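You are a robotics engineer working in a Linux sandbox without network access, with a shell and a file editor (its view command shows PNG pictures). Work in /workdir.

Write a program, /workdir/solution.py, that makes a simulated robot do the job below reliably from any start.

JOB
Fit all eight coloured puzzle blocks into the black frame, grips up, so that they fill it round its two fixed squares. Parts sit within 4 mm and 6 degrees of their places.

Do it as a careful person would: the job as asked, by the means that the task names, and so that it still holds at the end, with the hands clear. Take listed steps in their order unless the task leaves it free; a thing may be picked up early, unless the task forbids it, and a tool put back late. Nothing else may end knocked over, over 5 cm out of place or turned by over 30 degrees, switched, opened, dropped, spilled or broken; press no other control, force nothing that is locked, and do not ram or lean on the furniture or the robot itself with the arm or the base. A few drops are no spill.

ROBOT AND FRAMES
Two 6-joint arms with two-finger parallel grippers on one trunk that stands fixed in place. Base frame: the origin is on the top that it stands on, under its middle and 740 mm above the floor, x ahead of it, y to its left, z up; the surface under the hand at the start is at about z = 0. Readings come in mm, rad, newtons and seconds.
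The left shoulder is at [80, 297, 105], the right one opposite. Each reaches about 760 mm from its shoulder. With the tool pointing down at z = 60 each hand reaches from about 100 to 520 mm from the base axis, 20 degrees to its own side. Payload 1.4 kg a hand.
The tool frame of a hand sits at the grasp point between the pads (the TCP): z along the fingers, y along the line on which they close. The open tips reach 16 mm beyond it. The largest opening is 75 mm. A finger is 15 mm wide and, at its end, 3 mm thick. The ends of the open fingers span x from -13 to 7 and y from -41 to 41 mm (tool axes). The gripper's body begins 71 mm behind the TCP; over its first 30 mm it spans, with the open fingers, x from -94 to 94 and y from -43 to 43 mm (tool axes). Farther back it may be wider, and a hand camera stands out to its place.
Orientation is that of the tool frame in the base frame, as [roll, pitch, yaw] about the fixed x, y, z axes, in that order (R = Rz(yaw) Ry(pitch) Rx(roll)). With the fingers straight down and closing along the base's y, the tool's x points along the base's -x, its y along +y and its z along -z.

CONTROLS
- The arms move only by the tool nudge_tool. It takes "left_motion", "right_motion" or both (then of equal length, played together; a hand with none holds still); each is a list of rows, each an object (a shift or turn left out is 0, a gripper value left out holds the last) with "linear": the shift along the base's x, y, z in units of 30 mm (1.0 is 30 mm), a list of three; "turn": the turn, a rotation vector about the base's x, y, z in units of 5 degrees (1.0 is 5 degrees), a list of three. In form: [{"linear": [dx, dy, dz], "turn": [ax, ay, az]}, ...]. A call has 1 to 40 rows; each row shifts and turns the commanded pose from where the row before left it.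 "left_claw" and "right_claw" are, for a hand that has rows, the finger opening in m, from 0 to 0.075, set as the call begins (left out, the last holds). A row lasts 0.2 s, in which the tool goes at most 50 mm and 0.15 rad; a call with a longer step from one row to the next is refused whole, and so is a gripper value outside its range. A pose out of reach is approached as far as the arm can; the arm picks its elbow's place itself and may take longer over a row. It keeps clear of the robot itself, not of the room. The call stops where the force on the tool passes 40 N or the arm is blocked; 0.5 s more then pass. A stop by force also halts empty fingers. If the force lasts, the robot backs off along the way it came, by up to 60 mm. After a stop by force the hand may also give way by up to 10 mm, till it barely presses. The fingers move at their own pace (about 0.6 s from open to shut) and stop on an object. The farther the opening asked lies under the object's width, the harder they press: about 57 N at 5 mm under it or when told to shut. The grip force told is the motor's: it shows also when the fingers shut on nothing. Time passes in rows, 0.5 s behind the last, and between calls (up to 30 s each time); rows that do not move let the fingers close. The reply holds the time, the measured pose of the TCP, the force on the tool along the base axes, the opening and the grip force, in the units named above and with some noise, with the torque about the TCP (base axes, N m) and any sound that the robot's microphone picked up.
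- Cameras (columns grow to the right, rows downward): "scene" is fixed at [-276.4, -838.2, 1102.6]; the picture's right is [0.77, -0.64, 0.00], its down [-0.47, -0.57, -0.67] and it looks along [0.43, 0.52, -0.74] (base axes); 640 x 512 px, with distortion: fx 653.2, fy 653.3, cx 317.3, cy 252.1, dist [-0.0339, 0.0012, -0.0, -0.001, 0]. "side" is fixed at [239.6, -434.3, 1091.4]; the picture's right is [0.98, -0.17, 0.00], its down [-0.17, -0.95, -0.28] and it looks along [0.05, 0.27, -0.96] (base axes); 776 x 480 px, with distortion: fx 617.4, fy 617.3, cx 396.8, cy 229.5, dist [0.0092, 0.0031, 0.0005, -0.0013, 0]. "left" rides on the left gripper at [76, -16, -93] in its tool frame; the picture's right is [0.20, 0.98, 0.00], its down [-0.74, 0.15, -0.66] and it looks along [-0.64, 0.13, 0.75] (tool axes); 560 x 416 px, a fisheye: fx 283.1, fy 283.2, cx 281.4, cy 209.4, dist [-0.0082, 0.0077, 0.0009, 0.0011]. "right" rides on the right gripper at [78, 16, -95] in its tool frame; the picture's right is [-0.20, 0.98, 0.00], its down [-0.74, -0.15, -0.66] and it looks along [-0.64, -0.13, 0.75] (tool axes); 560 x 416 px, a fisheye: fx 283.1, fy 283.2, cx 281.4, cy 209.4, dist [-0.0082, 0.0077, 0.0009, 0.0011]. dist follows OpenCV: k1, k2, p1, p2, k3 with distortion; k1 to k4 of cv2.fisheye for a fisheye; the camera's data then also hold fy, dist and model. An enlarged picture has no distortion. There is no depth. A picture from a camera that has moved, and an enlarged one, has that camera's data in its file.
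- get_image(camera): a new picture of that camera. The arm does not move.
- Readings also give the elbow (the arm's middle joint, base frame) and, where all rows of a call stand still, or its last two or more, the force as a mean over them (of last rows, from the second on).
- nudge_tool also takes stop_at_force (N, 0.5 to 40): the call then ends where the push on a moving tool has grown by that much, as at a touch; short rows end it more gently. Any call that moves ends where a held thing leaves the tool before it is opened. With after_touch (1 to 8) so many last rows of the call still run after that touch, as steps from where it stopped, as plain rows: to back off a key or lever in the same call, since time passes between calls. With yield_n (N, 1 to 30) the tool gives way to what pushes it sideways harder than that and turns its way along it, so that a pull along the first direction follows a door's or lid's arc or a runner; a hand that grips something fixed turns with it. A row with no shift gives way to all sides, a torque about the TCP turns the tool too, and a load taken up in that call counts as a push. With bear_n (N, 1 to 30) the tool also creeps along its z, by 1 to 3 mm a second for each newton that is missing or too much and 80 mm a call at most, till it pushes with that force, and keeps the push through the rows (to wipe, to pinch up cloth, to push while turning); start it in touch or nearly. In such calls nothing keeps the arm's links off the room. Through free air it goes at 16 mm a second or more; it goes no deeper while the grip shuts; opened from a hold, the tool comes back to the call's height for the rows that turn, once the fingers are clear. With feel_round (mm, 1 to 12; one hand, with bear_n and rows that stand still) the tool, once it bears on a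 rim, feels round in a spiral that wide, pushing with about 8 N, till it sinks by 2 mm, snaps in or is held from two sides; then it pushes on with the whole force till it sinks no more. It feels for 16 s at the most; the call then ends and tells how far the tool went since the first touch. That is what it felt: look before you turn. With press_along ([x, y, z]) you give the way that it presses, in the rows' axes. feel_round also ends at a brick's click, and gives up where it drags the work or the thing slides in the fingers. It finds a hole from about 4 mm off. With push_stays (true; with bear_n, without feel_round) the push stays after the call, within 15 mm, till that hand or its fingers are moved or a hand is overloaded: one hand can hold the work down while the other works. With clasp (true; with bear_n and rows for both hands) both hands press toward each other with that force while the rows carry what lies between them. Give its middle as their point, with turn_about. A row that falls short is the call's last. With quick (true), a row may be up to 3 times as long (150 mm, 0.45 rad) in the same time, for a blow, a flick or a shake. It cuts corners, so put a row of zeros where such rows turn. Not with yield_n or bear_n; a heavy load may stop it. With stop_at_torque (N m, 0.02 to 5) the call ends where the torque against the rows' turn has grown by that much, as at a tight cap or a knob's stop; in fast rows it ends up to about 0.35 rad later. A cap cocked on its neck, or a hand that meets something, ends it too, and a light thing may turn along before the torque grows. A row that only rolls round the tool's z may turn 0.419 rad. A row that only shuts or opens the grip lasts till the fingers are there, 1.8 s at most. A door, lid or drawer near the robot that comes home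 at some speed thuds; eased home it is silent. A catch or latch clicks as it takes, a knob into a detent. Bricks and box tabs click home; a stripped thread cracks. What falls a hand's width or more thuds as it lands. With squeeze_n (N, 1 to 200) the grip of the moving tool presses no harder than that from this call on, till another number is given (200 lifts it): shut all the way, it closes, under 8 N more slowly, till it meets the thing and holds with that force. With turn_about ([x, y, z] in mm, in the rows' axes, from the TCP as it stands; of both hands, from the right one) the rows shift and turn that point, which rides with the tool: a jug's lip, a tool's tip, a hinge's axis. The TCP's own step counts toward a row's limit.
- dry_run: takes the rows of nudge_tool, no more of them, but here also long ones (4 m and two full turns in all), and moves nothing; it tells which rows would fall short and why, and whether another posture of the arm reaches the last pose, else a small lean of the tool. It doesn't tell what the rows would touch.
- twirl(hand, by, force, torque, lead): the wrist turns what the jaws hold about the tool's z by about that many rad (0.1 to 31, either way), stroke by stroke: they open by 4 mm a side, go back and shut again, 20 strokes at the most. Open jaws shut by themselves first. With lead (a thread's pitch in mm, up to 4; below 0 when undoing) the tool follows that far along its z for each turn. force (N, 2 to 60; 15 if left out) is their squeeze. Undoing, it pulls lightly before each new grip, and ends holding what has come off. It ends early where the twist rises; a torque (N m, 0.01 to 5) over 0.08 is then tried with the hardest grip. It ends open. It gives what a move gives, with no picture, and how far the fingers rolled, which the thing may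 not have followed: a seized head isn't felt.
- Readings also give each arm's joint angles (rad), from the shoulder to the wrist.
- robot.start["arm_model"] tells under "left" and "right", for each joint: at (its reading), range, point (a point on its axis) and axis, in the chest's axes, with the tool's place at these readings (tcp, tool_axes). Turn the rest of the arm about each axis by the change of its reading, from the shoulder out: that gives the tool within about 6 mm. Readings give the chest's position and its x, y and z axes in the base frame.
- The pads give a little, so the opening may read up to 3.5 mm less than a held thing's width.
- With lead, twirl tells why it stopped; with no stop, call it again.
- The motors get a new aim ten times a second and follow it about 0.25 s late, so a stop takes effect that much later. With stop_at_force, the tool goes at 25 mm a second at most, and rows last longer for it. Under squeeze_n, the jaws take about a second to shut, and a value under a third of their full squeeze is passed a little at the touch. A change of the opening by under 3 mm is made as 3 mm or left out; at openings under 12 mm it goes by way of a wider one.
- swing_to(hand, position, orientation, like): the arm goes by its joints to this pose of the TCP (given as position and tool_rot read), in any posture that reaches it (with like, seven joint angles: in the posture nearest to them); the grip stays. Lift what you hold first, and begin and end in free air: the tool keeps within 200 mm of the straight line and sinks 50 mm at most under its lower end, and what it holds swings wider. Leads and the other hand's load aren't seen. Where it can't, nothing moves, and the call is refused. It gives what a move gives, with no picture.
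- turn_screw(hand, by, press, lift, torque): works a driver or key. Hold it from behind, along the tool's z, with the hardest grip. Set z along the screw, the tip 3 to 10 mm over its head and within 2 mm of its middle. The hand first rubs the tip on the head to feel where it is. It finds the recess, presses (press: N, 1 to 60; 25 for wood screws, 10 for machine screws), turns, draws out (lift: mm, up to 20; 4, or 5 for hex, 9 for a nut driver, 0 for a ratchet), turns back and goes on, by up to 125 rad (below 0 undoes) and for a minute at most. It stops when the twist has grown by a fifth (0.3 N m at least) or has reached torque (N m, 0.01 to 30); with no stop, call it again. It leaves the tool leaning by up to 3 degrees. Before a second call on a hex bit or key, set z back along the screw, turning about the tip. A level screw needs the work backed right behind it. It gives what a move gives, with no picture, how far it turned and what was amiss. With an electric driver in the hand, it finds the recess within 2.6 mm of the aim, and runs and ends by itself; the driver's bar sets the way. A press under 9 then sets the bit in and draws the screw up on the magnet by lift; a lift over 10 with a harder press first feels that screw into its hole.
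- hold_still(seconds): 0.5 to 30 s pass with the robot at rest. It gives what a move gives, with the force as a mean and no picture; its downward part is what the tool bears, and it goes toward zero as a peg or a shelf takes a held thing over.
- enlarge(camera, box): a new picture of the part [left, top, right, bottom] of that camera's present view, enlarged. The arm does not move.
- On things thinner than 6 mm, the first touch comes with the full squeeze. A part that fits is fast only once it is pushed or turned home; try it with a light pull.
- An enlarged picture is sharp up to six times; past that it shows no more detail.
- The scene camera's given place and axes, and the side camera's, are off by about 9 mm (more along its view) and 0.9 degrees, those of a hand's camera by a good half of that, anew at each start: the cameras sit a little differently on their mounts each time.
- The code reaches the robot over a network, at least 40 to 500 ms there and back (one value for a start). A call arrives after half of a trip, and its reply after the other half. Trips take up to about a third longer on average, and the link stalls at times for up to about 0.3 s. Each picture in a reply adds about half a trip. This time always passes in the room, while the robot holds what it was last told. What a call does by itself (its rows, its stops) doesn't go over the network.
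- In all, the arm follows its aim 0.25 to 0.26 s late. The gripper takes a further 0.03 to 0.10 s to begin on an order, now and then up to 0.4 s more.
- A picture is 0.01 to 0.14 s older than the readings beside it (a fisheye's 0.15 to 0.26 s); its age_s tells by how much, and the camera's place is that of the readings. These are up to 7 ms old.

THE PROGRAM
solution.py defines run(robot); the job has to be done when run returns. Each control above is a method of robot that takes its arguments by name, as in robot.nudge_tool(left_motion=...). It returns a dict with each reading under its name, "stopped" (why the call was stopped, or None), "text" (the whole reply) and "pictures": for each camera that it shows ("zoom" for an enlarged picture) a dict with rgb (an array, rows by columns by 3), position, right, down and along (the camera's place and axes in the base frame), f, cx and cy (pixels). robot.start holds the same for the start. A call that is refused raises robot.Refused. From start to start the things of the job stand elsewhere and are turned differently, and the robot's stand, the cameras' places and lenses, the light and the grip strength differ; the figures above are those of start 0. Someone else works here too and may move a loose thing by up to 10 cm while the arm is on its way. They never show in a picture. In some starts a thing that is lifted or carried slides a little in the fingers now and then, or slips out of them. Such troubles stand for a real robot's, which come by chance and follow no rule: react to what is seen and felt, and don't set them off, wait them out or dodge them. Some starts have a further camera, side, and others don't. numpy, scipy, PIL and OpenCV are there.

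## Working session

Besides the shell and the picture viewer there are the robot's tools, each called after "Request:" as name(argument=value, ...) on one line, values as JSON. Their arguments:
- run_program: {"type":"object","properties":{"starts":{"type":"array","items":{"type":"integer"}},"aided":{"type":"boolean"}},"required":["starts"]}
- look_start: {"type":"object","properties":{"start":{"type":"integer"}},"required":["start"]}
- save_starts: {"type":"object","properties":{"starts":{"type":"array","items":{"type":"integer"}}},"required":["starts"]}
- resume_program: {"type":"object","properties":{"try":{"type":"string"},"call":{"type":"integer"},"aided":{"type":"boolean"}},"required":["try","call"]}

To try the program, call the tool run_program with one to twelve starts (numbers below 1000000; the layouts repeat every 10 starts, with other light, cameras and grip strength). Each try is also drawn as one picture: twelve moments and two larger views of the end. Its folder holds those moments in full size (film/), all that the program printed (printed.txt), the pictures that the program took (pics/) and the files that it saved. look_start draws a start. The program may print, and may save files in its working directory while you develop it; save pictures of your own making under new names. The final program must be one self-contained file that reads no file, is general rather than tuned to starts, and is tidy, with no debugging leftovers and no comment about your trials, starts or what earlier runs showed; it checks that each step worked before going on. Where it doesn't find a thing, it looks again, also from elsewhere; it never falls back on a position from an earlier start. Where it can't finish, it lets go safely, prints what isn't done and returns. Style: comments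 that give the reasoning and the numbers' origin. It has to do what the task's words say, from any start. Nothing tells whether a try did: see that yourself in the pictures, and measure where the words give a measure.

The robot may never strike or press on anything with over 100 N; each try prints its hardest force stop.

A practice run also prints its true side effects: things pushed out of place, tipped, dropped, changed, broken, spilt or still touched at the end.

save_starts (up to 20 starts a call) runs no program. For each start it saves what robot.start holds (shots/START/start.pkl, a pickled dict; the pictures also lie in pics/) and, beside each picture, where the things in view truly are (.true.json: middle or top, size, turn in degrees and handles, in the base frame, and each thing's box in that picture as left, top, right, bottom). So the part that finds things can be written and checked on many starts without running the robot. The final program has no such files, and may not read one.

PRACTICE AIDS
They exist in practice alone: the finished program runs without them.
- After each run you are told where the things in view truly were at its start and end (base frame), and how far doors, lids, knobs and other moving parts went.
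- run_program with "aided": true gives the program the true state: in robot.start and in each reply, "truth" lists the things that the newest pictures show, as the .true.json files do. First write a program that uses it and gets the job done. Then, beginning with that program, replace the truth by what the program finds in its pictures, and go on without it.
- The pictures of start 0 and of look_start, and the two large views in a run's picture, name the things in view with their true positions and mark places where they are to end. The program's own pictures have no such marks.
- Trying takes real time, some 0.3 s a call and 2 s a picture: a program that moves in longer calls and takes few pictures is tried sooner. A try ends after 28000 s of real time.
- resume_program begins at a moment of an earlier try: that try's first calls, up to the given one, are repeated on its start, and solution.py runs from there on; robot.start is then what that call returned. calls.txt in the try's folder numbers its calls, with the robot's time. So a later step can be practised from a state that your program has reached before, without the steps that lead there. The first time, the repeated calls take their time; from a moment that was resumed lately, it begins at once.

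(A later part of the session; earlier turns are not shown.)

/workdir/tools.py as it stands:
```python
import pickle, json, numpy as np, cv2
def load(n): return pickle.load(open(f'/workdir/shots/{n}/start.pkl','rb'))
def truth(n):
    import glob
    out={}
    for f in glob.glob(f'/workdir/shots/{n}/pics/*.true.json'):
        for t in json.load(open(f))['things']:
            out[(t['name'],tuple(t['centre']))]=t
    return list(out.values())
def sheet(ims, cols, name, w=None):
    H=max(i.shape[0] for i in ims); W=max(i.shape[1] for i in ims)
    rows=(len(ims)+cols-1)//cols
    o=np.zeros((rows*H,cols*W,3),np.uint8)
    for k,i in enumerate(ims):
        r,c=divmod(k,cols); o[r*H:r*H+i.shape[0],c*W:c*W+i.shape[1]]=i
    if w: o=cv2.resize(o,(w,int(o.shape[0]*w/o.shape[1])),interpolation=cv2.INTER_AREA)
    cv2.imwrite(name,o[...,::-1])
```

```bash
cd /workdir; cat > kin.py <<'EOF'
import numpy as np
from scipy.spatial.transform import Rotation as Rot
J=[0,1,3,4,5,6]
class Kin:
    def __init__(s,start,side='right'):
        m=start['arm_model'][side]; c=np.array(start['chest position'])
        s.at=np.array(m['at'])[J]; s.rng=np.array(m['range'])[J]
        s.p=np.array(m['point'])[J]+c; s.a=np.array(m['axis'])[J]; s.a/=np.linalg.norm(s.a,axis=1)[:,None]
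        s.T0=np.eye(4); s.T0[:3,3]=np.array(m['tcp'])+c; s.T0[:3,:3]=Rot.from_matrix(np.array(m['tool_axes']).T).as_matrix()
    def fk(s,q,jac=False):
        T=np.eye(4); P=[];A=[]
        for i in range(6):
            P.append(T[:3,:3]@s.p[i]+T[:3,3]); A.append(T[:3,:3]@s.a[i])
            R=Rot.from_rotvec(s.a[i]*(q[i]-s.at[i])).as_matrix(); D=np.eye(4); D[:3,:3]=R; D[:3,3]=s.p[i]-R@s.p[i]
            T=T@D
        T=T@s.T0
        if not jac: return T
        P=np.array(P);A=np.array(A)
        return T,np.vstack([np.cross(A,T[:3,3]-P).T,A.T]),P
    def ik(s,T,q0,n=60):
        q=np.array(q0,float); W=np.array([1,1,1,200,200,200.])
        for _ in range(n):
            F,Jm,_p=s.fk(q,True)
            e=np.r_[T[:3,3]-F[:3,3],Rot.from_matrix(T[:3,:3]@F[:3,:3].T).as_rotvec()]*W
            if np.linalg.norm(e)<1e-3: break
            Jw=Jm*W[:,None]
            d=np.linalg.solve(Jw.T@Jw+25*np.eye(6),Jw.T@e)
            q=np.clip(q+d*min(1,0.4/np.abs(d).max()),s.rng[:,0],s.rng[:,1])
        return q,np.linalg.norm(e)
EOF
python3 -c "
from tools import *; from kin import *
s=load(0); k=Kin(s)
for n in range(10):
    o=load(n); q=np.array(o['right_joint angles'])[J]; T=k.fk(q)
    print(T[:3,3].round(1),o['right_position'],Rot.from_matrix(T[:3,:3]).as_euler('xyz').round(3),o['right_tool_rot'])
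R0=np.diag([-1,1,-1.])
for z in [30,60,100,150]:
  for tilt in [-20,0,10,20,30,40,50,60]:
    ok=[]
    q=k.at
    for r in range(60,760,10):
        T=np.eye(4); T[:3,:3]=Rot.from_rotvec([0,-np.radians(tilt),0]).as_matrix()@R0; T[:3,3]=[60+r,-300,z]
        q,e=k.ik(T,q)
        if e<0.5: ok.append(r)
    print(z,tilt,min(ok),max(ok))
for n in range(10):
    print(n,sorted(int(np.hypot(t['centre'][0]-60,t['centre'][1]+300)) for t in truth(n) if t['name']=='puzzle block'))
"
```

```text
[ 397.8 -293.7  124.5] [397.6, -293.7, 124.1] [ 3.128 -0.012  3.136] [3.128, -0.014, 3.136]
[ 399.2 -295.   121.4] [398.9, -294.6, 121.0] [ 3.131 -0.015 -3.13 ] [3.131, -0.017, -3.129]
[ 165.9 -535.8  121.7] [165.5, -535.8, 121.3] [ 3.138 -0.015  3.126] [3.137, -0.017, 3.126]
[ 398.7 -293.6  121. ] [398.7, -293.6, 121.3] [ 3.126 -0.018  3.134] [3.126, -0.018, 3.133]
[ 398.9 -294.3  122.4] [399.0, -294.6, 122.1] [ 3.13  -0.015  3.134] [3.129, -0.016, 3.133]
[ 157.3 -537.9  124.4] [157.2, -538.1, 124.5] [ 3.134 -0.017  3.126] [3.135, -0.017, 3.126]
[ 398.2 -293.7  121.9] [398.0, -293.8, 121.8] [ 3.126 -0.02   3.135] [3.126, -0.019, 3.135]
[ 398.  -293.6  121.7] [397.9, -294.1, 121.3] [ 3.126 -0.021  3.134] [3.126, -0.023, 3.131]
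[ 397.8 -293.4  123.9] [397.9, -293.1, 123.9] [ 3.126 -0.014  3.136] [3.126, -0.014, 3.136]
[ 398.6 -293.6  122.2] [398.7, -293.5, 121.8] [ 3.128 -0.016  3.135] [3.128, -0.017, 3.133]
30 -20 60 340
30 0 60 460
30 10 60 500
30 20 60 550
30 30 60 590
30 40 100 630
30 50 150 680Traceback (most recent call last):
  File "<string>", line 16, in <module>
    print(z,tilt,min(ok),max(ok))
                 ~~~^^^^
ValueError: min() iterable argument is empty
```

```bash
cd /workdir; python3 -c "
from tools import *; from kin import *
s=load(0); k=Kin(s)
R0=np.diag([-1,1,-1.])
for z in [30,60,100,150]:
  out=[]
  for tilt in [-20,0,10,20,30,40,50,60]:
    ok=[]
    for r in range(60,760,10):
        T=np.eye(4); T[:3,:3]=Rot.from_rotvec([0,-np.radians(tilt),0]).as_matrix()@R0; T[:3,3]=[60+r,-300,z]
        q,e=k.ik(T,k.at)
        if e<0.5: ok.append(r)
    out.append((tilt,min(ok),max(ok)) if ok else None)
  print(z,out)
for n in range(10):
    print(n,sorted(int(np.hypot(t['centre'][0]-60,t['centre'][1]+300)) for t in truth(n) if t['name']=='puzzle block'))
print(k.p,k.a,k.rng)
T,_,P=k.fk(np.array([0,0,0,0,1.571,0]),True); print(T.round(2),P.round(1))
T,_,P=k.fk(np.array([0,0,1.571,1.571,1.571,0]),True); print(T.round(2),P.round(1))
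"; python3 -c "
from tools import *
a=load(6)['pictures']['scene']['rgb'][100:360,240:500]; b=load(16)['pictures']['scene']['rgb']; c=load(19)['pictures']['scene']['rgb']
g=lambda x:(255*(x/255.)**0.6).astype(np.uint8)
sheet([g(cv2.resize(a,(640,640),interpolation=cv2.INTER_CUBIC)),g(b),g(c),g(load(12)['pictures']['scene']['rgb'])],2,'view/a.png')"
```

```text
30 [(-20, 60, 340), (0, 60, 460), (10, 60, 500), (20, 60, 550), (30, 60, 590), (40, 100, 630), (50, 150, 680), (60, 230, 710)]
60 [(-20, 60, 310), (0, 60, 440), (10, 60, 490), (20, 60, 530), (30, 60, 580), (40, 80, 630), (50, 130, 670), (60, 180, 710)]
100 [(-20, 60, 250), (0, 60, 410), (10, 60, 470), (20, 60, 520), (30, 60, 560), (40, 60, 610), (50, 100, 650), (60, 150, 690)]
150 [None, (0, 100, 340), (10, 80, 430), (20, 60, 490), (30, 60, 530), (40, 60, 580), (50, 60, 630), (60, 110, 680)]
0 [142, 267, 356, 379, 390, 442, 528, 597]
1 [178, 283, 333, 393, 471, 482, 545, 626]
2 [235, 316, 324, 384, 467, 499, 546, 582]
3 [156, 217, 298, 339, 395, 425, 496, 553]
4 [220, 340, 379, 383, 442, 525, 556, 654]
5 [157, 160, 311, 447, 487, 507, 531, 566]
6 [220, 341, 405, 427, 455, 519, 537, 606]
7 [218, 240, 344, 373, 431, 458, 518, 606]
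8 [182, 195, 236, 311, 345, 397, 445, 502]
9 [282, 283, 348, 418, 447, 478, 514, 579]
[[  60.  -300.    64.2]
 [  80.  -299.8  105.1]
 [ 193.4 -298.6  343.5]
 [ 444.8 -296.   363.8]
 [ 483.3 -295.6  289.2]
 [ 443.3 -295.5  254.5]] [[ 0.          0.          1.        ]
 [-0.01040048  0.99994591  0.        ]
 [-0.01040048  0.99994591  0.        ]
 [-0.01040048  0.99994591  0.        ]
 [-0.9998507  -0.01039949  0.01379932]
 [-0.01400021  0.0132002  -0.99981486]] [[-2.58309  3.01942]
 [-1.53589  2.05949]
 [ 0.03491  3.05433]
 [-1.53589  1.53589]
 [ 0.03491  3.10669]
 [-2.05949  2.05949]]
[[   1.      0.      0.     63.91]
 [  -0.      1.     -0.   -300.07]
 [  -0.      0.      1.    854.43]
 [   0.      0.      0.      1.  ]] [[  60.  -300.    64.2]
 [  80.  -300.   105.1]
 [  80.  -300.   369.1]
 [  19.9 -300.   614.1]
 [ -19.6 -300.   688.1]
 [  19.9 -300.   723.4]]
[[  -1.      0.     -0.    280.93]
 [   0.      1.     -0.   -300.08]
 [   0.     -0.     -1.    188.78]
 [   0.      0.      0.      1.  ]] [[  60.  -300.    64.2]
 [  80.  -300.   105.1]
 [  80.  -300.   369.1]
 [ 325.  -300.   429.1]
 [ 364.5 -300.   355. ]
 [ 325.  -300.   319.8]]
```

View /workdir/view/a.png

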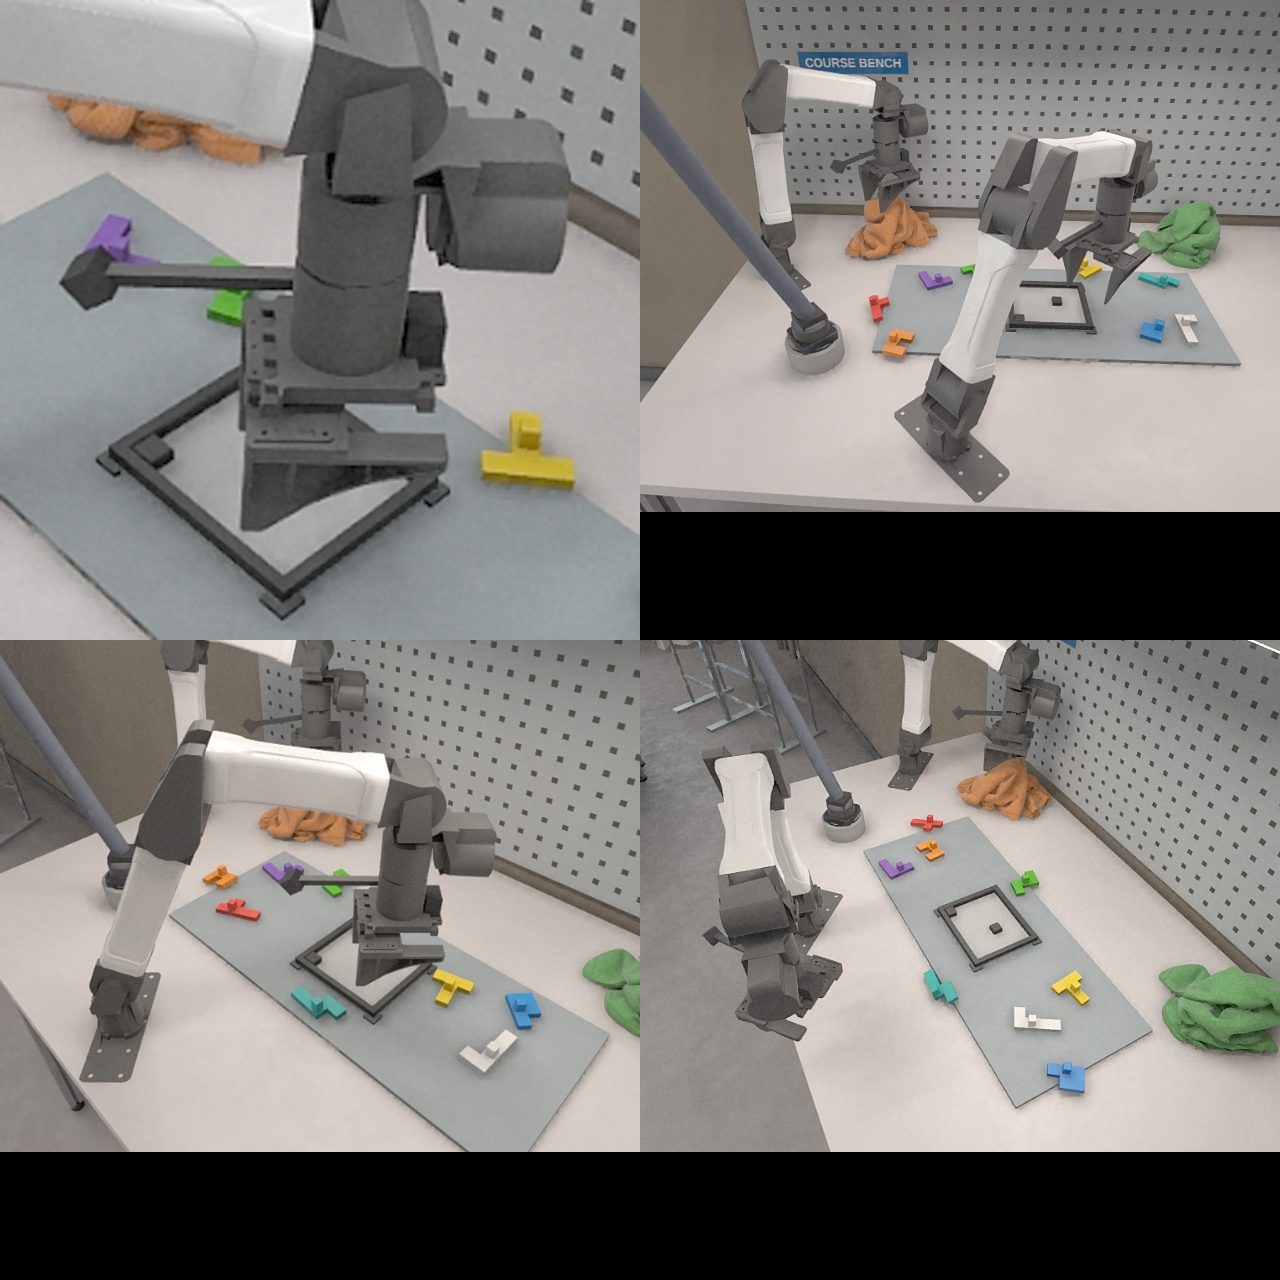

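```bash
cd /workdir; cat > solution.py <<'EOF'
import numpy as np, pickle, os, time, sys
from scipy.spatial.transform import Rotation as Rot
LOG=[]
def run(robot):
    print(os.getcwd(), os.listdir('.'), os.path.exists('/workdir/kin.py'), [m for m in dir(robot) if not m.startswith('_')], os.cpu_count())
    def call(name,**kw):
        t=time.time()
        r=getattr(robot,name)(**kw)
        LOG.append((name,kw,r)); print('---',name,{k:(v if not isinstance(v,list) or len(v)<5 else len(v)) for k,v in kw.items()},round(time.time()-t,2),list(r.get('pictures',{})));print(r['text'])
        return r
    print(robot.start.get('truth'))
    r=call('enlarge',camera='scene',box=[240,120,500,360])
    print({k:(v if k!='rgb' else v.shape) for k,v in r['pictures']['zoom'].items()})
    r=call('enlarge',camera='right',box=[200,0,520,240])
    print({k:(v if k!='rgb' else v.shape) for k,v in r['pictures']['zoom'].items()})
    r=call('enlarge',camera='right',box=[340,110,420,170])
    print({k:(v if k!='rgb' else v.shape) for k,v in r['pictures']['zoom'].items()})
    r=call('enlarge',camera='right',box=[0,0,560,416])
    print({k:(v if k!='rgb' else v.shape) for k,v in r['pictures']['zoom'].items()})
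    call('dry_run',right_motion=[{'linear':[10,0,0]}])
    call('dry_run',right_motion=[{'linear':[1,0,0]}])
    call('nudge_tool',right_motion=[{'linear':[0,0,0]}]*4,right_claw=0.03)
    call('get_image',camera='right')
    call('enlarge',camera='scene',box=[240,120,500,360])
    call('nudge_tool',right_motion=[{'linear':[0,0,0]}]*4,right_claw=0.0)
    call('get_image',camera='right')
    call('nudge_tool',right_motion=[{'turn':[0,0,1.5]}]*12,right_claw=0.03)
    call('enlarge',camera='scene',box=[240,120,500,360])
    call('get_image',camera='right')
    call('nudge_tool',right_motion=[{'turn':[0,0,-1.5]}]*12,right_claw=0.075)
    call('hold_still',seconds=1)
    pickle.dump((robot.start,LOG),open('log.pkl','wb'))
EOF
```

```text
(no output)
```

Request:
run_program(starts=[6], aided=true)

```text
start 6: the program ran to its end; ended at 15 s after 16 calls; force stops 0; side effects: none; picture: runs/003_start6/film.png
truly, at the start (base frame, mm): puzzle block middle [157.0, 27.0, 21.0], turned -26.0 degrees; puzzle block middle [385.0, -23.0, 22.0], turned 158.0 degrees; puzzle block middle [508.0, -384.0, 22.0], turned 22.0 degrees; puzzle block middle [122.0, -88.0, 22.0], turned 120.0 degrees; puzzle block middle [582.0, -170.0, 22.0], turned -5.0 degrees; puzzle block middle [562.0, -435.0, 22.0], turned 45.0 degrees; puzzle block middle [303.0, 25.0, 22.0], turned -108.0 degrees; puzzle block middle [666.0, -311.0, 22.0], turned -79.0 degrees; orange t-shirt middle [341.0, 247.0, 34.0], its own corners (two of the hem, then the upper outer ends) [[283.0, 199.0, 2.0], [330.0, 263.0, 2.0], [427.0, 183.0, 1.0], [244.0, 264.0, 1.0]], the middle of its top edge [449.0, 267.0, 2.0], 18% lying open; puzzle frame middle [414.0, -202.0, 16.0], turned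 -45.0 degrees; puzzle board middle [414.0, -202.0, 7.0], turned -45.0 degrees
truly, at the end (base frame, mm): puzzle block middle [157.0, 27.0, 21.0], turned -26.0 degrees; puzzle block middle [385.0, -23.0, 22.0], turned 158.0 degrees; puzzle block middle [508.0, -384.0, 22.0], turned 22.0 degrees; puzzle block middle [122.0, -88.0, 22.0], turned 120.0 degrees; puzzle block middle [582.0, -170.0, 22.0], turned -5.0 degrees; puzzle block middle [562.0, -435.0, 22.0], turned 45.0 degrees; puzzle block middle [303.0, 25.0, 22.0], turned -108.0 degrees; puzzle block middle [666.0, -311.0, 22.0], turned -79.0 degrees; orange t-shirt middle [341.0, 247.0, 34.0], its own corners (two of the hem, then the upper outer ends) [[283.0, 199.0, 2.0], [330.0, 263.0, 2.0], [427.0, 183.0, 1.0], [244.0, 264.0, 1.0]], the middle of its top edge [449.0, 267.0, 2.0], 18% lying open; puzzle frame middle [414.0, -202.0, 16.0], turned -45.0 degrees; puzzle board middle [414.0, -202.0, 7.0], turned -45.0 degrees
123.7]
left_tool_rot: [-3.131, -0.007, 3.133]
left_force: [0.6, 0.3, 0.1]
left_moment: [0.01, 0.02, 0.0]
left_grip_width: 75.1
left_gripper_force: 0.0
left_joint angles: [0.194, 0.072, 0.0, 1.758, 1.318, 1.559, 0.183]
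left_elbow: [98.0, 293.0, 368.0]
right_position: [398.0, -293.1, 116.9]
right_tool_rot: [3.1, -0.01, -1.606]
right_force: [1.5, 1.1, 0.3]
right_moment: [0.03, 0.03, -0.05]
right_grip_width: 30.0
right_gripper_force: 0.1
right_joint angles: [0.15, 0.314, 0.0, 1.496, 1.375, 1.574, -1.386]
right_elbow: [160.1, -285.1, 356.0]
right joints allow a turn about the tool's z of: [3.665, -0.524]
chest position: [0.0, -0.0, 105.1]
chest axes: [[1.0, 0.0, 0.0], [0.0, 1.0, 0.0], [0.0, 0.0, 1.0]]
--- enlarge {'camera': 'scene', 'box': [240, 120, 500, 360]} 0.71 ['zoom']
2.12 times; it has an f, cx and cy of its own
--- get_image {'camera': 'right'} 1.73 ['right']
taken
--- nudge_tool {'right_motion': 12, 'right_claw': 0.075} 1.01 []
t: 13.3
left_position: [299.8, 242.8, 123.7]
left_tool_rot: [-3.131, -0.007, 3.133]
left_force: [-0.1, 0.3, -0.2]
left_moment: [-0.01, -0.01, 0.0]
left_grip_width: 75.1
left_gripper_force: 0.0
left_joint angles: [0.194, 0.072, 0.0, 1.758, 1.318, 1.559, 0.183]
left_elbow: [98.0, 293.0, 368.0]
right_position: [394.9, -296.0, 124.3]
right_tool_rot: [3.14, -0.009, -3.105]
right_force: [-2.8, -0.5, -1.0]
right_moment: [-0.05, -0.03, 0.01]
right_grip_width: 75.1
right_gripper_force: 0.1
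right_joint angles: [0.014, 0.428, 0.0, 1.307, 1.415, 1.569, -0.023]
right_elbow: [190.0, -298.1, 345.1]
right joints allow a turn about the tool's z of: [2.094, -2.094]
chest position: [0.0, -0.0, 105.1]
chest axes: [[1.0, 0.0, 0.0], [0.0, 1.0, 0.0], [0.0, 0.0, 1.0]]
--- hold_still {'seconds': 1} 0.68 []
t: 15.0
left_position: [299.8, 242.8, 123.7]
left_tool_rot: [-3.131, -0.007, 3.133]
left_force: [0.7, 0.4, 0.4]
left_mean force: [-0.11, 0.05, 0.03]
left_moment: [0.01, 0.0, 0.01]
left_grip_width: 75.1
left_gripper_force: 0.1
left_joint angles: [0.194, 0.072, 0.0, 1.758, 1.318, 1.559, 0.183]
left_elbow: [98.0, 293.0, 368.0]
right_position: [395.2, -294.9, 124.5]
right_tool_rot: [3.137, -0.009, -3.133]
right_force: [-2.4, 0.7, -1.7]
right_mean force: [-2.97, -0.1, -0.94]
right_moment: [-0.03, -0.03, 0.0]
right_grip_width: 75.1
right_gripper_force: 0.1
right_joint angles: [0.012, 0.429, 0.0, 1.306, 1.415, 1.566, 0.003]
right_elbow: [190.0, -298.1, 345.1]
chest position: [0.0, -0.0, 105.1]
chest axes: [[1.0, 0.0, 0.0], [0.0, 1.0, 0.0], [0.0, 0.0, 1.0]]
```

```bash
cd /workdir/runs/003_start6; ls -R . | head -60; head -c 7000 printed.txt; cat calls.txt
```

```text
.:
calls.txt
film
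film.png
log.pkl
pics
printed.txt
solution.py

./film:
00_0s.png
01_0s.png
02_6s.png
03_6s.png
04_6s.png
05_6s.png
06_13s.png
07_13s.png
08_13s.png
09_13s.png
10_15s.png
11_15s.png

./pics:
000_left.json
000_left.png
000_right.json
000_right.png
000_scene.json
000_scene.png
000_side.json
000_side.png
001_zoom.json
001_zoom.png
002_zoom.json
002_zoom.png
003_zoom.json
003_zoom.png
004_zoom.json
004_zoom.png
008_right.json
008_right.png
009_zoom.json
009_zoom.png
012_right.json
012_right.png
014_zoom.json
014_zoom.png
015_right.json
015_right.png
/workdir/runs/003_start6 ['.link', 'solution.py', 'printed.txt', 'pics'] True ['Refused', 'start'] 2
[{'name': 'puzzle block', 'centre': [157.0, 27.0, 21.0], 'size': [39.0, 79.0, 28.0], 'yaw': -26.0, 'tilt': 13, 'foot_top_z': [0.0, 41.0]}, {'name': 'puzzle block', 'centre': [385.0, -23.0, 22.0], 'size': [59.0, 59.0, 28.0], 'yaw': 158.0, 'tilt': 0, 'foot_top_z': [8.0, 36.0]}, {'name': 'puzzle block', 'centre': [508.0, -384.0, 22.0], 'size': [59.0, 39.0, 28.0], 'yaw': 22.0, 'tilt': 0, 'foot_top_z': [8.0, 36.0]}, {'name': 'puzzle block', 'centre': [122.0, -88.0, 22.0], 'size': [39.0, 59.0, 28.0], 'yaw': 120.0, 'tilt': 0, 'foot_top_z': [8.0, 36.0]}, {'name': 'puzzle block', 'centre': [582.0, -170.0, 22.0], 'size': [59.0, 59.0, 28.0], 'yaw': -5.0, 'tilt': 0, 'foot_top_z': [8.0, 36.0]}, {'name': 'puzzle block', 'centre': [562.0, -435.0, 22.0], 'size': [79.0, 39.0, 28.0], 'yaw': 45.0, 'tilt': 0, 'foot_top_z': [8.0, 36.0]}, {'name': 'puzzle block', 'centre': [303.0, 25.0, 22.0], 'size': [59.0, 59.0, 28.0], 'yaw': -108.0, 'tilt': 0, 'foot_top_z': [8.0, 36.0]}, {'name': 'puzzle block', 'centre': [666.0, -311.0, 22.0], 'size': [79.0, 39.0, 28.0], 'yaw': -79.0, 'tilt': 0, 'foot_top_z': [8.0, 36.0]}, {'name': 'orange t-shirt', 'centre': [341.0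, 247.0, 34.0], 'corners': [[258.0, 301.0, 9.0], [235.0, 202.0, 16.0], [434.0, 173.0, 7.0], [462.0, 276.0, 7.0]], 'top_z': 116.0, 'own_corners': [[283.0, 199.0, 2.0], [330.0, 263.0, 2.0], [427.0, 183.0, 1.0], [244.0, 264.0, 1.0]], 'lies_open': 0.18, 'neck': [449.0, 267.0, 2.0]}, {'name': 'puzzle frame', 'centre': [414.0, -202.0, 16.0], 'size': [161.0, 141.0, 16.0], 'yaw': -45.0, 'tilt': 0, 'foot_top_z': [8.0, 24.0]}, {'name': 'puzzle board', 'centre': [414.0, -202.0, 7.0], 'size': [670.0, 280.0, 13.0], 'yaw': -45.0, 'tilt': 0, 'foot_top_z': [0.0, 13.0]}]
--- enlarge {'camera': 'scene', 'box': [240, 120, 500, 360]} 0.87 ['zoom']
2.12 times; it has an f, cx and cy of its own
{'position': array([ 377.8, -837.6,  698.8]), 'right': array([0.9989, 0.0461, 0.    ]), 'down': array([ 0.0316, -0.6848, -0.728 ]), 'along': array([-0.0336,  0.7273, -0.6855]), 'f': 1243.7, 'cx': 207.0, 'cy': 281.7, 'age_s': 0.1, 'rgb': (512, 640, 3)}
--- enlarge {'camera': 'right', 'box': [200, 0, 520, 240]} 0.86 ['zoom']
1.04 times; it has an f, cx and cy of its own
{'position': array([ 322.1, -278.5,  218.7]), 'right': array([0.2087, 0.978 , 0.0119]), 'down': array([ 0.7499, -0.1678,  0.6399]), 'along': array([ 0.6278, -0.1246, -0.7684]), 'f': 294.7, 'cx': 108.6, 'cy': 456.4, 'age_s': 0.203, 'rgb': (560, 560, 3)}
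--- enlarge {'camera': 'right', 'box': [340, 110, 420, 170]} 0.89 ['zoom']
5.67 times; it has an f, cx and cy of its own
{'position': array([ 322.1, -278.5,  218.7]), 'right': array([0.2087, 0.9779, 0.0119]), 'down': array([ 0.7499, -0.1678,  0.6399]), 'along': array([ 0.6278, -0.1246, -0.7684]), 'f': 1605.9, 'cx': -339.4, 'cy': 716.2, 'age_s': 0.199, 'rgb': (560, 560, 3)}
--- enlarge {'camera': 'right', 'box': [0, 0, 560, 416]} 0.72 ['zoom']
0.46 times; it has an f, cx and cy of its own
{'position': array([ 322.1, -278.5,  218.7]), 'right': array([0.2087, 0.9779, 0.0119]), 'down': array([ 0.7499, -0.1678,  0.6399]), 'along': array([ 0.6278, -0.1246, -0.7684]), 'f': 130.5, 'cx': 279.8, 'cy': 279.8, 'age_s': 0.222, 'rgb': (560, 560, 3)}
--- dry_run {'right_motion': [{'linear': [10, 0, 0]}]} 0.17 []
right hand would fall short: row 1 (row 1: joint 4 at its end (1 is at the shoulder); short by 257.0 mm and 0.0 rad; no clear posture reaches the last pose from here)
--- dry_run {'right_motion': [{'linear': [1, 0, 0]}]} 0.1 []
every row is in reach
--- nudge_tool {'right_motion': [{'linear': [0, 0, 0]}, {'linear': [0, 0, 0]}, {'linear': [0, 0, 0]}, {'linear': [0, 0, 0]}], 'right_claw': 0.03} 0.67 []
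t: 3.8
left_position: [299.8, 242.8, 123.7]
left_tool_rot: [-3.131, -0.007, 3.133]
left_force: [0.6, -0.1, -0.9]
left_mean force: [0.02, -0.05, 0.05]
left_moment: [0.01, -0.04, -0.01]
left_grip_width: 75.1
left_gripper_force: 0.1
left_joint angles: [0.194, 0.072, 0.0, 1.758, 1.318, 1.559, 0.183]
left_elbow: [98.0, 293.0, 368.0]
right_position: [398.0, -293.4, 121.8]
right_tool_rot: [3.126, -0.019, 3.136]
right_force: [-0.6, -0.4, 0.0]
right_mean force: [-0.06, -0.04, 0.1]
right_moment: [-0.01, -0.02, 0.04]
right_grip_width: 30.5
right_gripper_force: 0.1
right_joint angles: [0.01, 0.452, 0.0, 1.285, 1.424, 1.555, 0.016]
right_elbow: [195.1, -298.9, 343.0]
right joints allow a turn about the tool's z of: [2.094, -2.094]
chest position: [0.0, -0.0, 105.1]
chest axes: [[1.0, 0.0, 0.0], [0.0, 1.0, 0.0], [0.0, 0.0, 1.0]]
--- get_image {'camera': 'right'} 0.84 ['right']
taken
--- enlarge {'camera': 'scene', 'box': [240, 120, 500, 360]} 0.76 ['zoom']
2.12 times; it has an f, cx and cy of its own
--- nudge_tool {'right_motion': [{'linear': [0, 0, 0]}, {'linear': [0, 0, 0]}, {'linear': [0, 0, 0]}, {'linear': [0, 0, 0]}], 'right_claw': 0.0} 0.48 []
t: 6.1
left_position: [299.8, 242.8, 123.7]
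left_tool_rot: [-3.131, -0.007, 3.133]
left_force: [0.2, -1.2, 0.1]
left_mean force: [-0.17, 0.01, 0.17]
left_moment: [-0.03, 0.02, -0.01]
left_grip_width: 75.1
left_gripper_force: 0.2
left_joint angles: [0.194, 0.072, 0.0, 1.758, 1.318, 1.559, 0.183]
left_elbow: [98.0, 293.0, 368.0]
right_position: [398.0, -293.3, 121.8]
right_tool_rot: [3.126, -0.019, 3.136]
right_force: [-0.2, 0.2, -0.6]
right_mean force: [0.24, 0.33, 0.02]
right_moment: [-0.04, -0.02, 0.0]
right_grip_width: 0.0
right_gripper_force: 38.0
right_joint angles: [0.01, 0.452, 0.0, 1.285, 1.424, 1.555, 0.016]
right_elbow: [195.1, -298.9, 343.0]
right joints allow a turn about the tool's z of: [2.094, -2.094]
chest position: [0.0, -0.0, 105.1]
chest axes: [[1.0, 0.0, 0.0], [0.0, 1.0, 0.0], [0.0, 0.0, 1.0]]
--- get_image {'camera': 'right'} 1.05 ['right']
taken
--- nudge_tool {'right_motion': 12, 'right_claw': 0.03} 0.94 []
t: 9.6
left_position: [299.8, 242.8, 123.7]
left_tool_rot: [-3.131, -0.007, 3.133]
left_force: [0.6, 0.3, 0.1]
left_moment: [0.01, 0.02, 0.0]
left_grip_width: 75.1
left_gripper_force: 0.0
left_joint angles: [0.194, 0.072, 0.0, 1.758, 1.318, 1.559, 0.183]
left_elbow: [98.0, 293.0, 368.0]
right_position: [398.0, -293.1, 116.9]
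right_tool_rot: [3.1, -0.01, -1.606]
right_force: [1.5, 1.1, 0.3]
right_moment: [0.03, 0.03, -0.05]
right_grip_width: 30.0
right_gripper_force: 0.1
right_joint angles: [0.15, 0.314, 0.0, 1.496, 1.375, 1.574, -1.386]
right_elbow: [160.1, -285.1, 356.0]
right joints allow a turn about the tool's z of: [3.665, -0.524]
chest position: [0.0, -0.0, 105.1]
chest axes: [[1.0, 0.0, 0.0], [0.0, 1.0, 0.0], [0.0, 0.0, 1.0]]
--- enlarge {'camera': 'scene', 'box': [240, 120, 500, 360]} 0.71 ['zoom']
2.12 times; it has an f, cx and cy of its own
--- get_image {'camera': 'right'} 1.73 ['right']
taken
--- nudge_tool {'right_motion': 12, 'right_claw': 0.075} 1.01 []
t: 13.3
left_position: [299.8, 242.8, 123.7]
left_tool_rot: [-3.131, -0.007, 3.133]
left_force: [-0.1, 0.3, -0.2]
left_moment: [-0.01, -0.01, 0.0]
l1 0.1 s enlarge
2 0.4 s enlarge
3 0.7 s enlarge
4 1.0 s enlarge
5 1.4 s dry_run
6 1.6 s dry_run
7 3.8 s nudge_tool
8 4.0 s get_image
9 4.3 s enlarge
10 6.1 s nudge_tool
11 6.2 s get_image
12 9.6 s nudge_tool
13 9.8 s enlarge
14 10.1 s get_image
15 13.3 s nudge_tool
16 15.0 s hold_still
```

```bash
cd /workdir; python3 -c "
from tools import *
g=lambda x:(255*(x/255.)**0.6).astype(np.uint8)
rd=lambda n:g(cv2.imread('runs/003_start6/pics/'+n+'.png')[...,::-1])
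sheet([rd(n) for n in ['001_zoom','009_zoom','014_zoom','002_zoom','003_zoom','004_zoom','008_right','012_right','015_right']],3,'view/a.png')"
```

```text
(no output)
```

View /workdir/view/a.png

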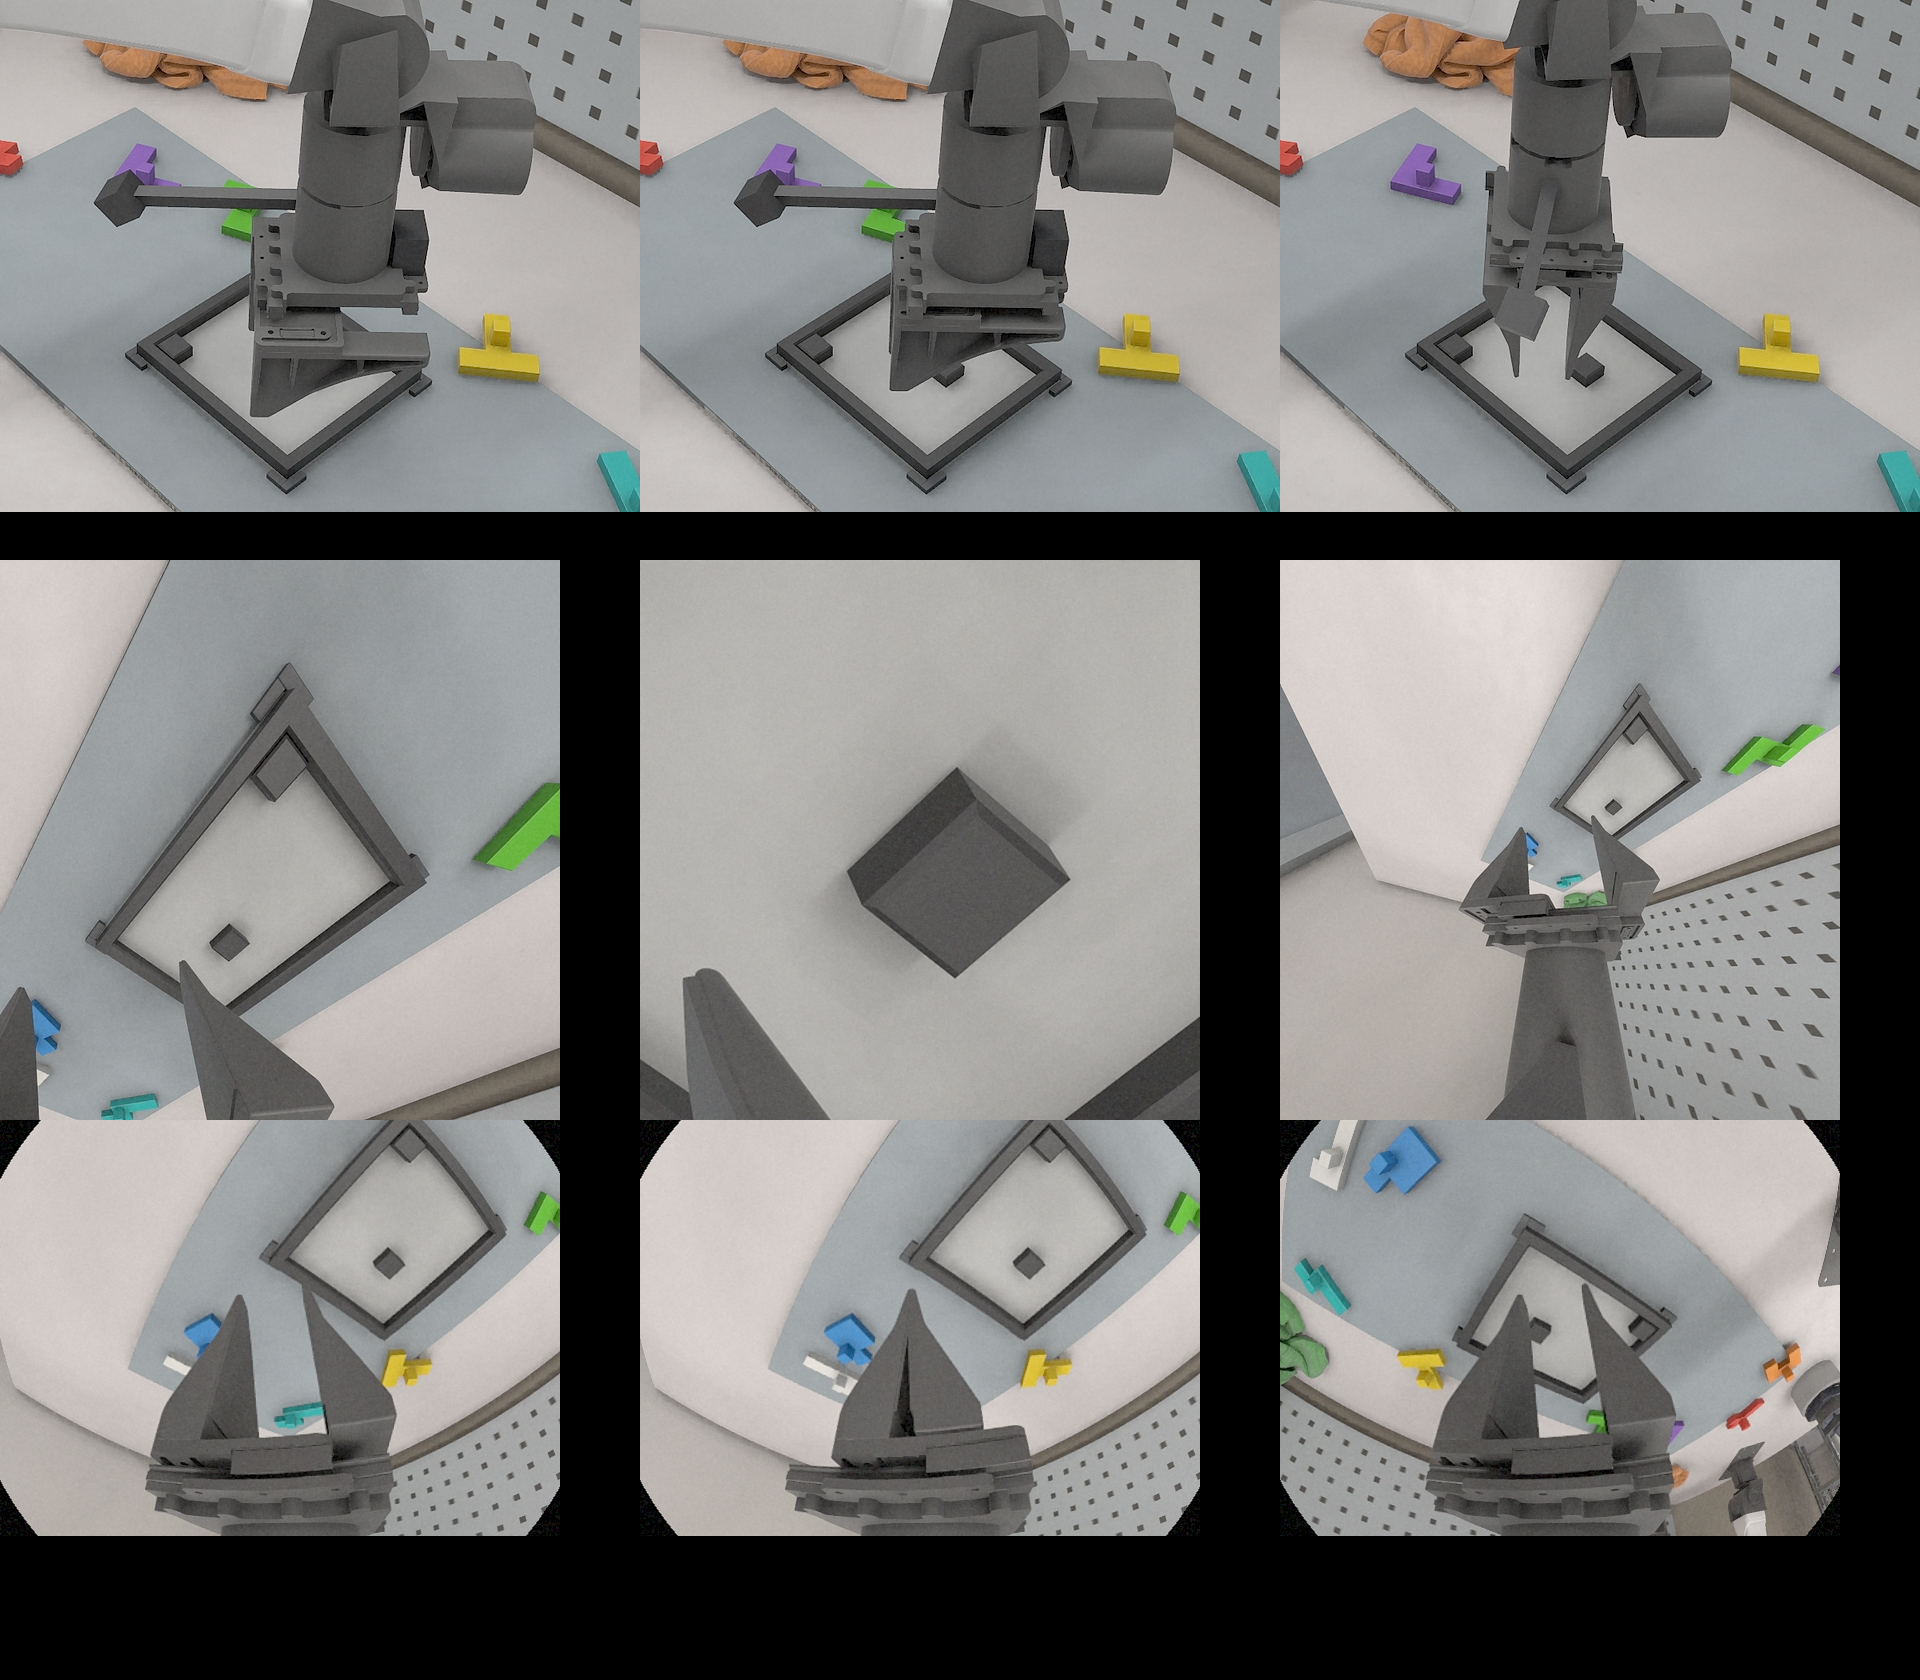

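```bash
cd /workdir; cat > solution.py <<'EOF'
import numpy as np, pickle, os, time, sys
from scipy.spatial.transform import Rotation as Rot
LOG=[]
def run(robot):
    def call(name,**kw):
        r=getattr(robot,name)(**kw)
        LOG.append((name,kw,r))
        return r
    def proj(p,X):
        d=np.array(X)-p['position']; return np.array([p['cx']+p['f']*d@p['right']/(d@p['along']),p['cy']+p['f']*d@p['down']/(d@p['along'])])
    for t in robot.start['truth']:
        if t['name'] in('puzzle block','puzzle frame'):
            for c in ['side','scene']:
                u=proj(robot.start['pictures'][c],t['centre']); h=45 if t['name']=='puzzle block' else 70
                try: call('enlarge',camera=c,box=[int(u[0]-h),int(u[1]-h),int(u[0]+h),int(u[1]+h)])
                except Exception as e: print(e)
    def mv(d,rot=(0,0,0),n=1,still=2,**kw):
        r=call('nudge_tool',right_motion=[{'linear':list(np.array(d)/30/n),'turn':list(np.array(rot)/5/n)}]*n+[{'linear':[0,0,0]}]*still,**kw)
        print(np.round(d,2),rot,r['t'],r['right_position'],r['right_tool_rot'],r['right_joint angles'],r['right_force'],r['stopped'])
        return r
    def pic(): return call('enlarge',camera='right',box=[130,30,430,260])
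    p=np.array(robot.start['right_position'])
    mv([200,100,0],n=10)
    mv(np.array([400,-237,125])-p-[200,100,0],n=10); pic(); call('get_image',camera='right')
    mv([0,0,-50],n=5); pic()
    for i in range(3): mv([0,0,0],still=4)
    pic()
    for ax in range(3):
        for sg,n in [(1,10),(-1,20),(1,10)]:
            for i in range(n):
                mv(np.eye(3)[ax]*sg*0.8)
                if i%2==1: pic()
    for ax in range(3):
        for sg,n in [(1,6),(-1,12),(1,6)]:
            for i in range(n):
                mv([0,0,0],np.eye(3)[ax]*sg*0.5)
                if i%2==1: pic()
    pickle.dump((robot.start,LOG),open('log.pkl','wb'))
EOF
```

```text
(no output)
```

Request:
run_program(starts=[5], aided=true)

```text
start 5: the program ran to its end; ended at 285 s after 316 calls; force stops 0; side effects: none; picture: runs/004_start5/film.png
truly, at the start (base frame, mm): puzzle block middle [193.0, -18.0, 22.0], turned 66.0 degrees; puzzle block middle [484.0, -158.0, 22.0], turned -9.0 degrees; puzzle block middle [537.0, -400.0, 22.0], turned -137.0 degrees; puzzle block middle [72.0, -140.0, 21.0], turned -94.0 degrees; puzzle block middle [563.0, -236.0, 22.0], turned -65.0 degrees; puzzle block middle [557.0, -488.0, 22.0], turned -1.0 degrees; puzzle block middle [208.0, -247.0, 22.0], turned -69.0 degrees; puzzle block middle [626.0, -320.0, 22.0], turned 109.0 degrees; orange t-shirt middle [307.0, 210.0, 35.0], its own corners (two of the hem, then the upper outer ends) [[247.0, 164.0, 2.0], [295.0, 227.0, 2.0], [392.0, 148.0, 1.0], [209.0, 229.0, 1.0]], the middle of its top edge [412.0, 229.0, 2.0], 17% lying open; puzzle frame middle [378.0, -237.0, 16.0], turned -45.0 degrees; puzzle board middle [378.0, -237.0, 7.0], turned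 -45.0 degrees
truly, at the end (base frame, mm): puzzle block middle [193.0, -18.0, 22.0], turned 66.0 degrees; puzzle block middle [484.0, -158.0, 22.0], turned -9.0 degrees; puzzle block middle [537.0, -400.0, 22.0], turned -137.0 degrees; puzzle block middle [72.0, -140.0, 21.0], turned -94.0 degrees; puzzle block middle [563.0, -236.0, 22.0], turned -65.0 degrees; puzzle block middle [557.0, -488.0, 22.0], turned -1.0 degrees; puzzle block middle [208.0, -247.0, 22.0], turned -69.0 degrees; puzzle block middle [626.0, -320.0, 22.0], turned 109.0 degrees; puzzle frame middle [378.0, -237.0, 16.0], turned -45.0 degrees; puzzle board middle [378.0, -237.0, 7.0], turned -45.0 degrees; orange t-shirt middle [307.0, 210.0, 35.0], its own corners (two of the hem, then the upper outer ends) [[247.0, 164.0, 2.0], [295.0, 227.0, 2.0], [392.0, 148.0, 1.0], [209.0, 229.0, 1.0]], the middle of its top edge [412.0, 229.0, 2.0], 17% lying open; green t-shirt middle [828.0, -309.0, 38.0], its own corners (two of the hem, then the upper outer ends) [[884.0, -333.0, 2.0], [820.0, -321.0, 1.0], [771.0, -227.0, 1.0], [852.0, -259.0, 1.0]], the middle of its top edge [812.0, -285.0, 64.0], 16% lying open
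-1.1] None
[0 0 0] [-0.  -0.  -0.5] 262.6 [399.1, -237.3, 76.4] [3.135, -0.003, -3.124] [0.162, 0.463, 0.0, 1.445, 1.236, 1.564, 0.143] [-2.7, -0.3, -0.5] None
[0 0 0] [-0.  -0.  -0.5] 264.1 [399.3, -237.6, 76.3] [3.135, -0.003, -3.126] [0.161, 0.463, 0.0, 1.445, 1.234, 1.564, 0.145] [-1.9, -0.3, -0.2] None
[0 0 0] [-0.  -0.  -0.5] 265.4 [399.4, -237.7, 76.3] [3.135, -0.003, -3.129] [0.159, 0.464, 0.0, 1.445, 1.236, 1.564, 0.147] [-2.7, -0.2, -1.3] None
[0 0 0] [-0.  -0.  -0.5] 266.9 [399.5, -237.7, 76.3] [3.135, -0.003, -3.131] [0.159, 0.464, 0.0, 1.445, 1.236, 1.564, 0.148] [-1.9, 0.0, -0.9] None
[0 0 0] [-0.  -0.  -0.5] 268.1 [399.7, -237.4, 76.4] [3.135, -0.004, 3.141] [0.159, 0.464, 0.0, 1.445, 1.236, 1.564, 0.157] [-1.9, -1.1, -0.8] None
[0 0 0] [-0.  -0.  -0.5] 269.7 [399.8, -237.2, 76.4] [3.135, -0.002, 3.133] [0.159, 0.464, 0.0, 1.445, 1.234, 1.564, 0.166] [-1.8, -0.1, -1.0] None
[0 0 0] [-0.  -0.  -0.5] 270.9 [399.8, -236.7, 76.4] [3.135, -0.002, 3.124] [0.157, 0.464, 0.0, 1.443, 1.234, 1.564, 0.176] [-2.1, 0.5, -0.3] None
[0 0 0] [-0.  -0.  -0.5] 272.4 [399.9, -236.4, 76.4] [3.135, -0.002, 3.115] [0.157, 0.464, 0.0, 1.443, 1.234, 1.564, 0.183] [-1.9, -0.7, -0.5] None
[0 0 0] [-0.  -0.  -0.5] 273.7 [400.1, -236.1, 76.4] [3.134, -0.002, 3.107] [0.157, 0.464, 0.0, 1.443, 1.234, 1.564, 0.192] [-0.8, 0.1, 0.5] None
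[0 0 0] [-0.  -0.  -0.5] 275.2 [400.2, -235.9, 76.4] [3.135, -0.002, 3.1] [0.157, 0.464, 0.0, 1.443, 1.236, 1.564, 0.199] [-1.7, -0.2, -1.0] None
[0 0 0] [-0.  -0.  -0.5] 276.4 [400.3, -235.7, 76.4] [3.135, -0.002, 3.094] [0.157, 0.464, 0.0, 1.443, 1.234, 1.564, 0.204] [-1.3, 0.8, -0.6] None
[0 0 0] [0.  0.  0.5] 277.9 [400.3, -235.8, 76.4] [3.135, -0.002, 3.094] [0.157, 0.464, 0.0, 1.443, 1.236, 1.564, 0.204] [-2.0, -0.1, -0.6] None
[0 0 0] [0.  0.  0.5] 279.2 [400.4, -235.9, 76.4] [3.135, -0.002, 3.094] [0.157, 0.464, 0.0, 1.443, 1.236, 1.564, 0.202] [-1.6, 0.0, 0.1] None
[0 0 0] [0.  0.  0.5] 280.7 [400.4, -235.9, 76.4] [3.135, -0.002, 3.094] [0.157, 0.464, 0.0, 1.443, 1.236, 1.564, 0.202] [-0.9, 0.3, -0.8] None
[0 0 0] [0.  0.  0.5] 282.0 [400.4, -236.0, 76.5] [3.135, -0.002, 3.096] [0.157, 0.464, 0.0, 1.442, 1.236, 1.564, 0.202] [-1.9, -0.8, -0.4] None
[0 0 0] [0.  0.  0.5] 283.5 [400.5, -236.3, 76.5] [3.135, -0.002, 3.103] [0.157, 0.466, 0.0, 1.442, 1.236, 1.564, 0.195] [-1.5, 0.0, 0.2] None
[0 0 0] [0.  0.  0.5] 284.8 [400.4, -236.2, 76.5] [3.135, -0.002, 3.112] [0.157, 0.466, 0.0, 1.442, 1.236, 1.564, 0.187] [-0.4, 0.1, -0.5] None
```

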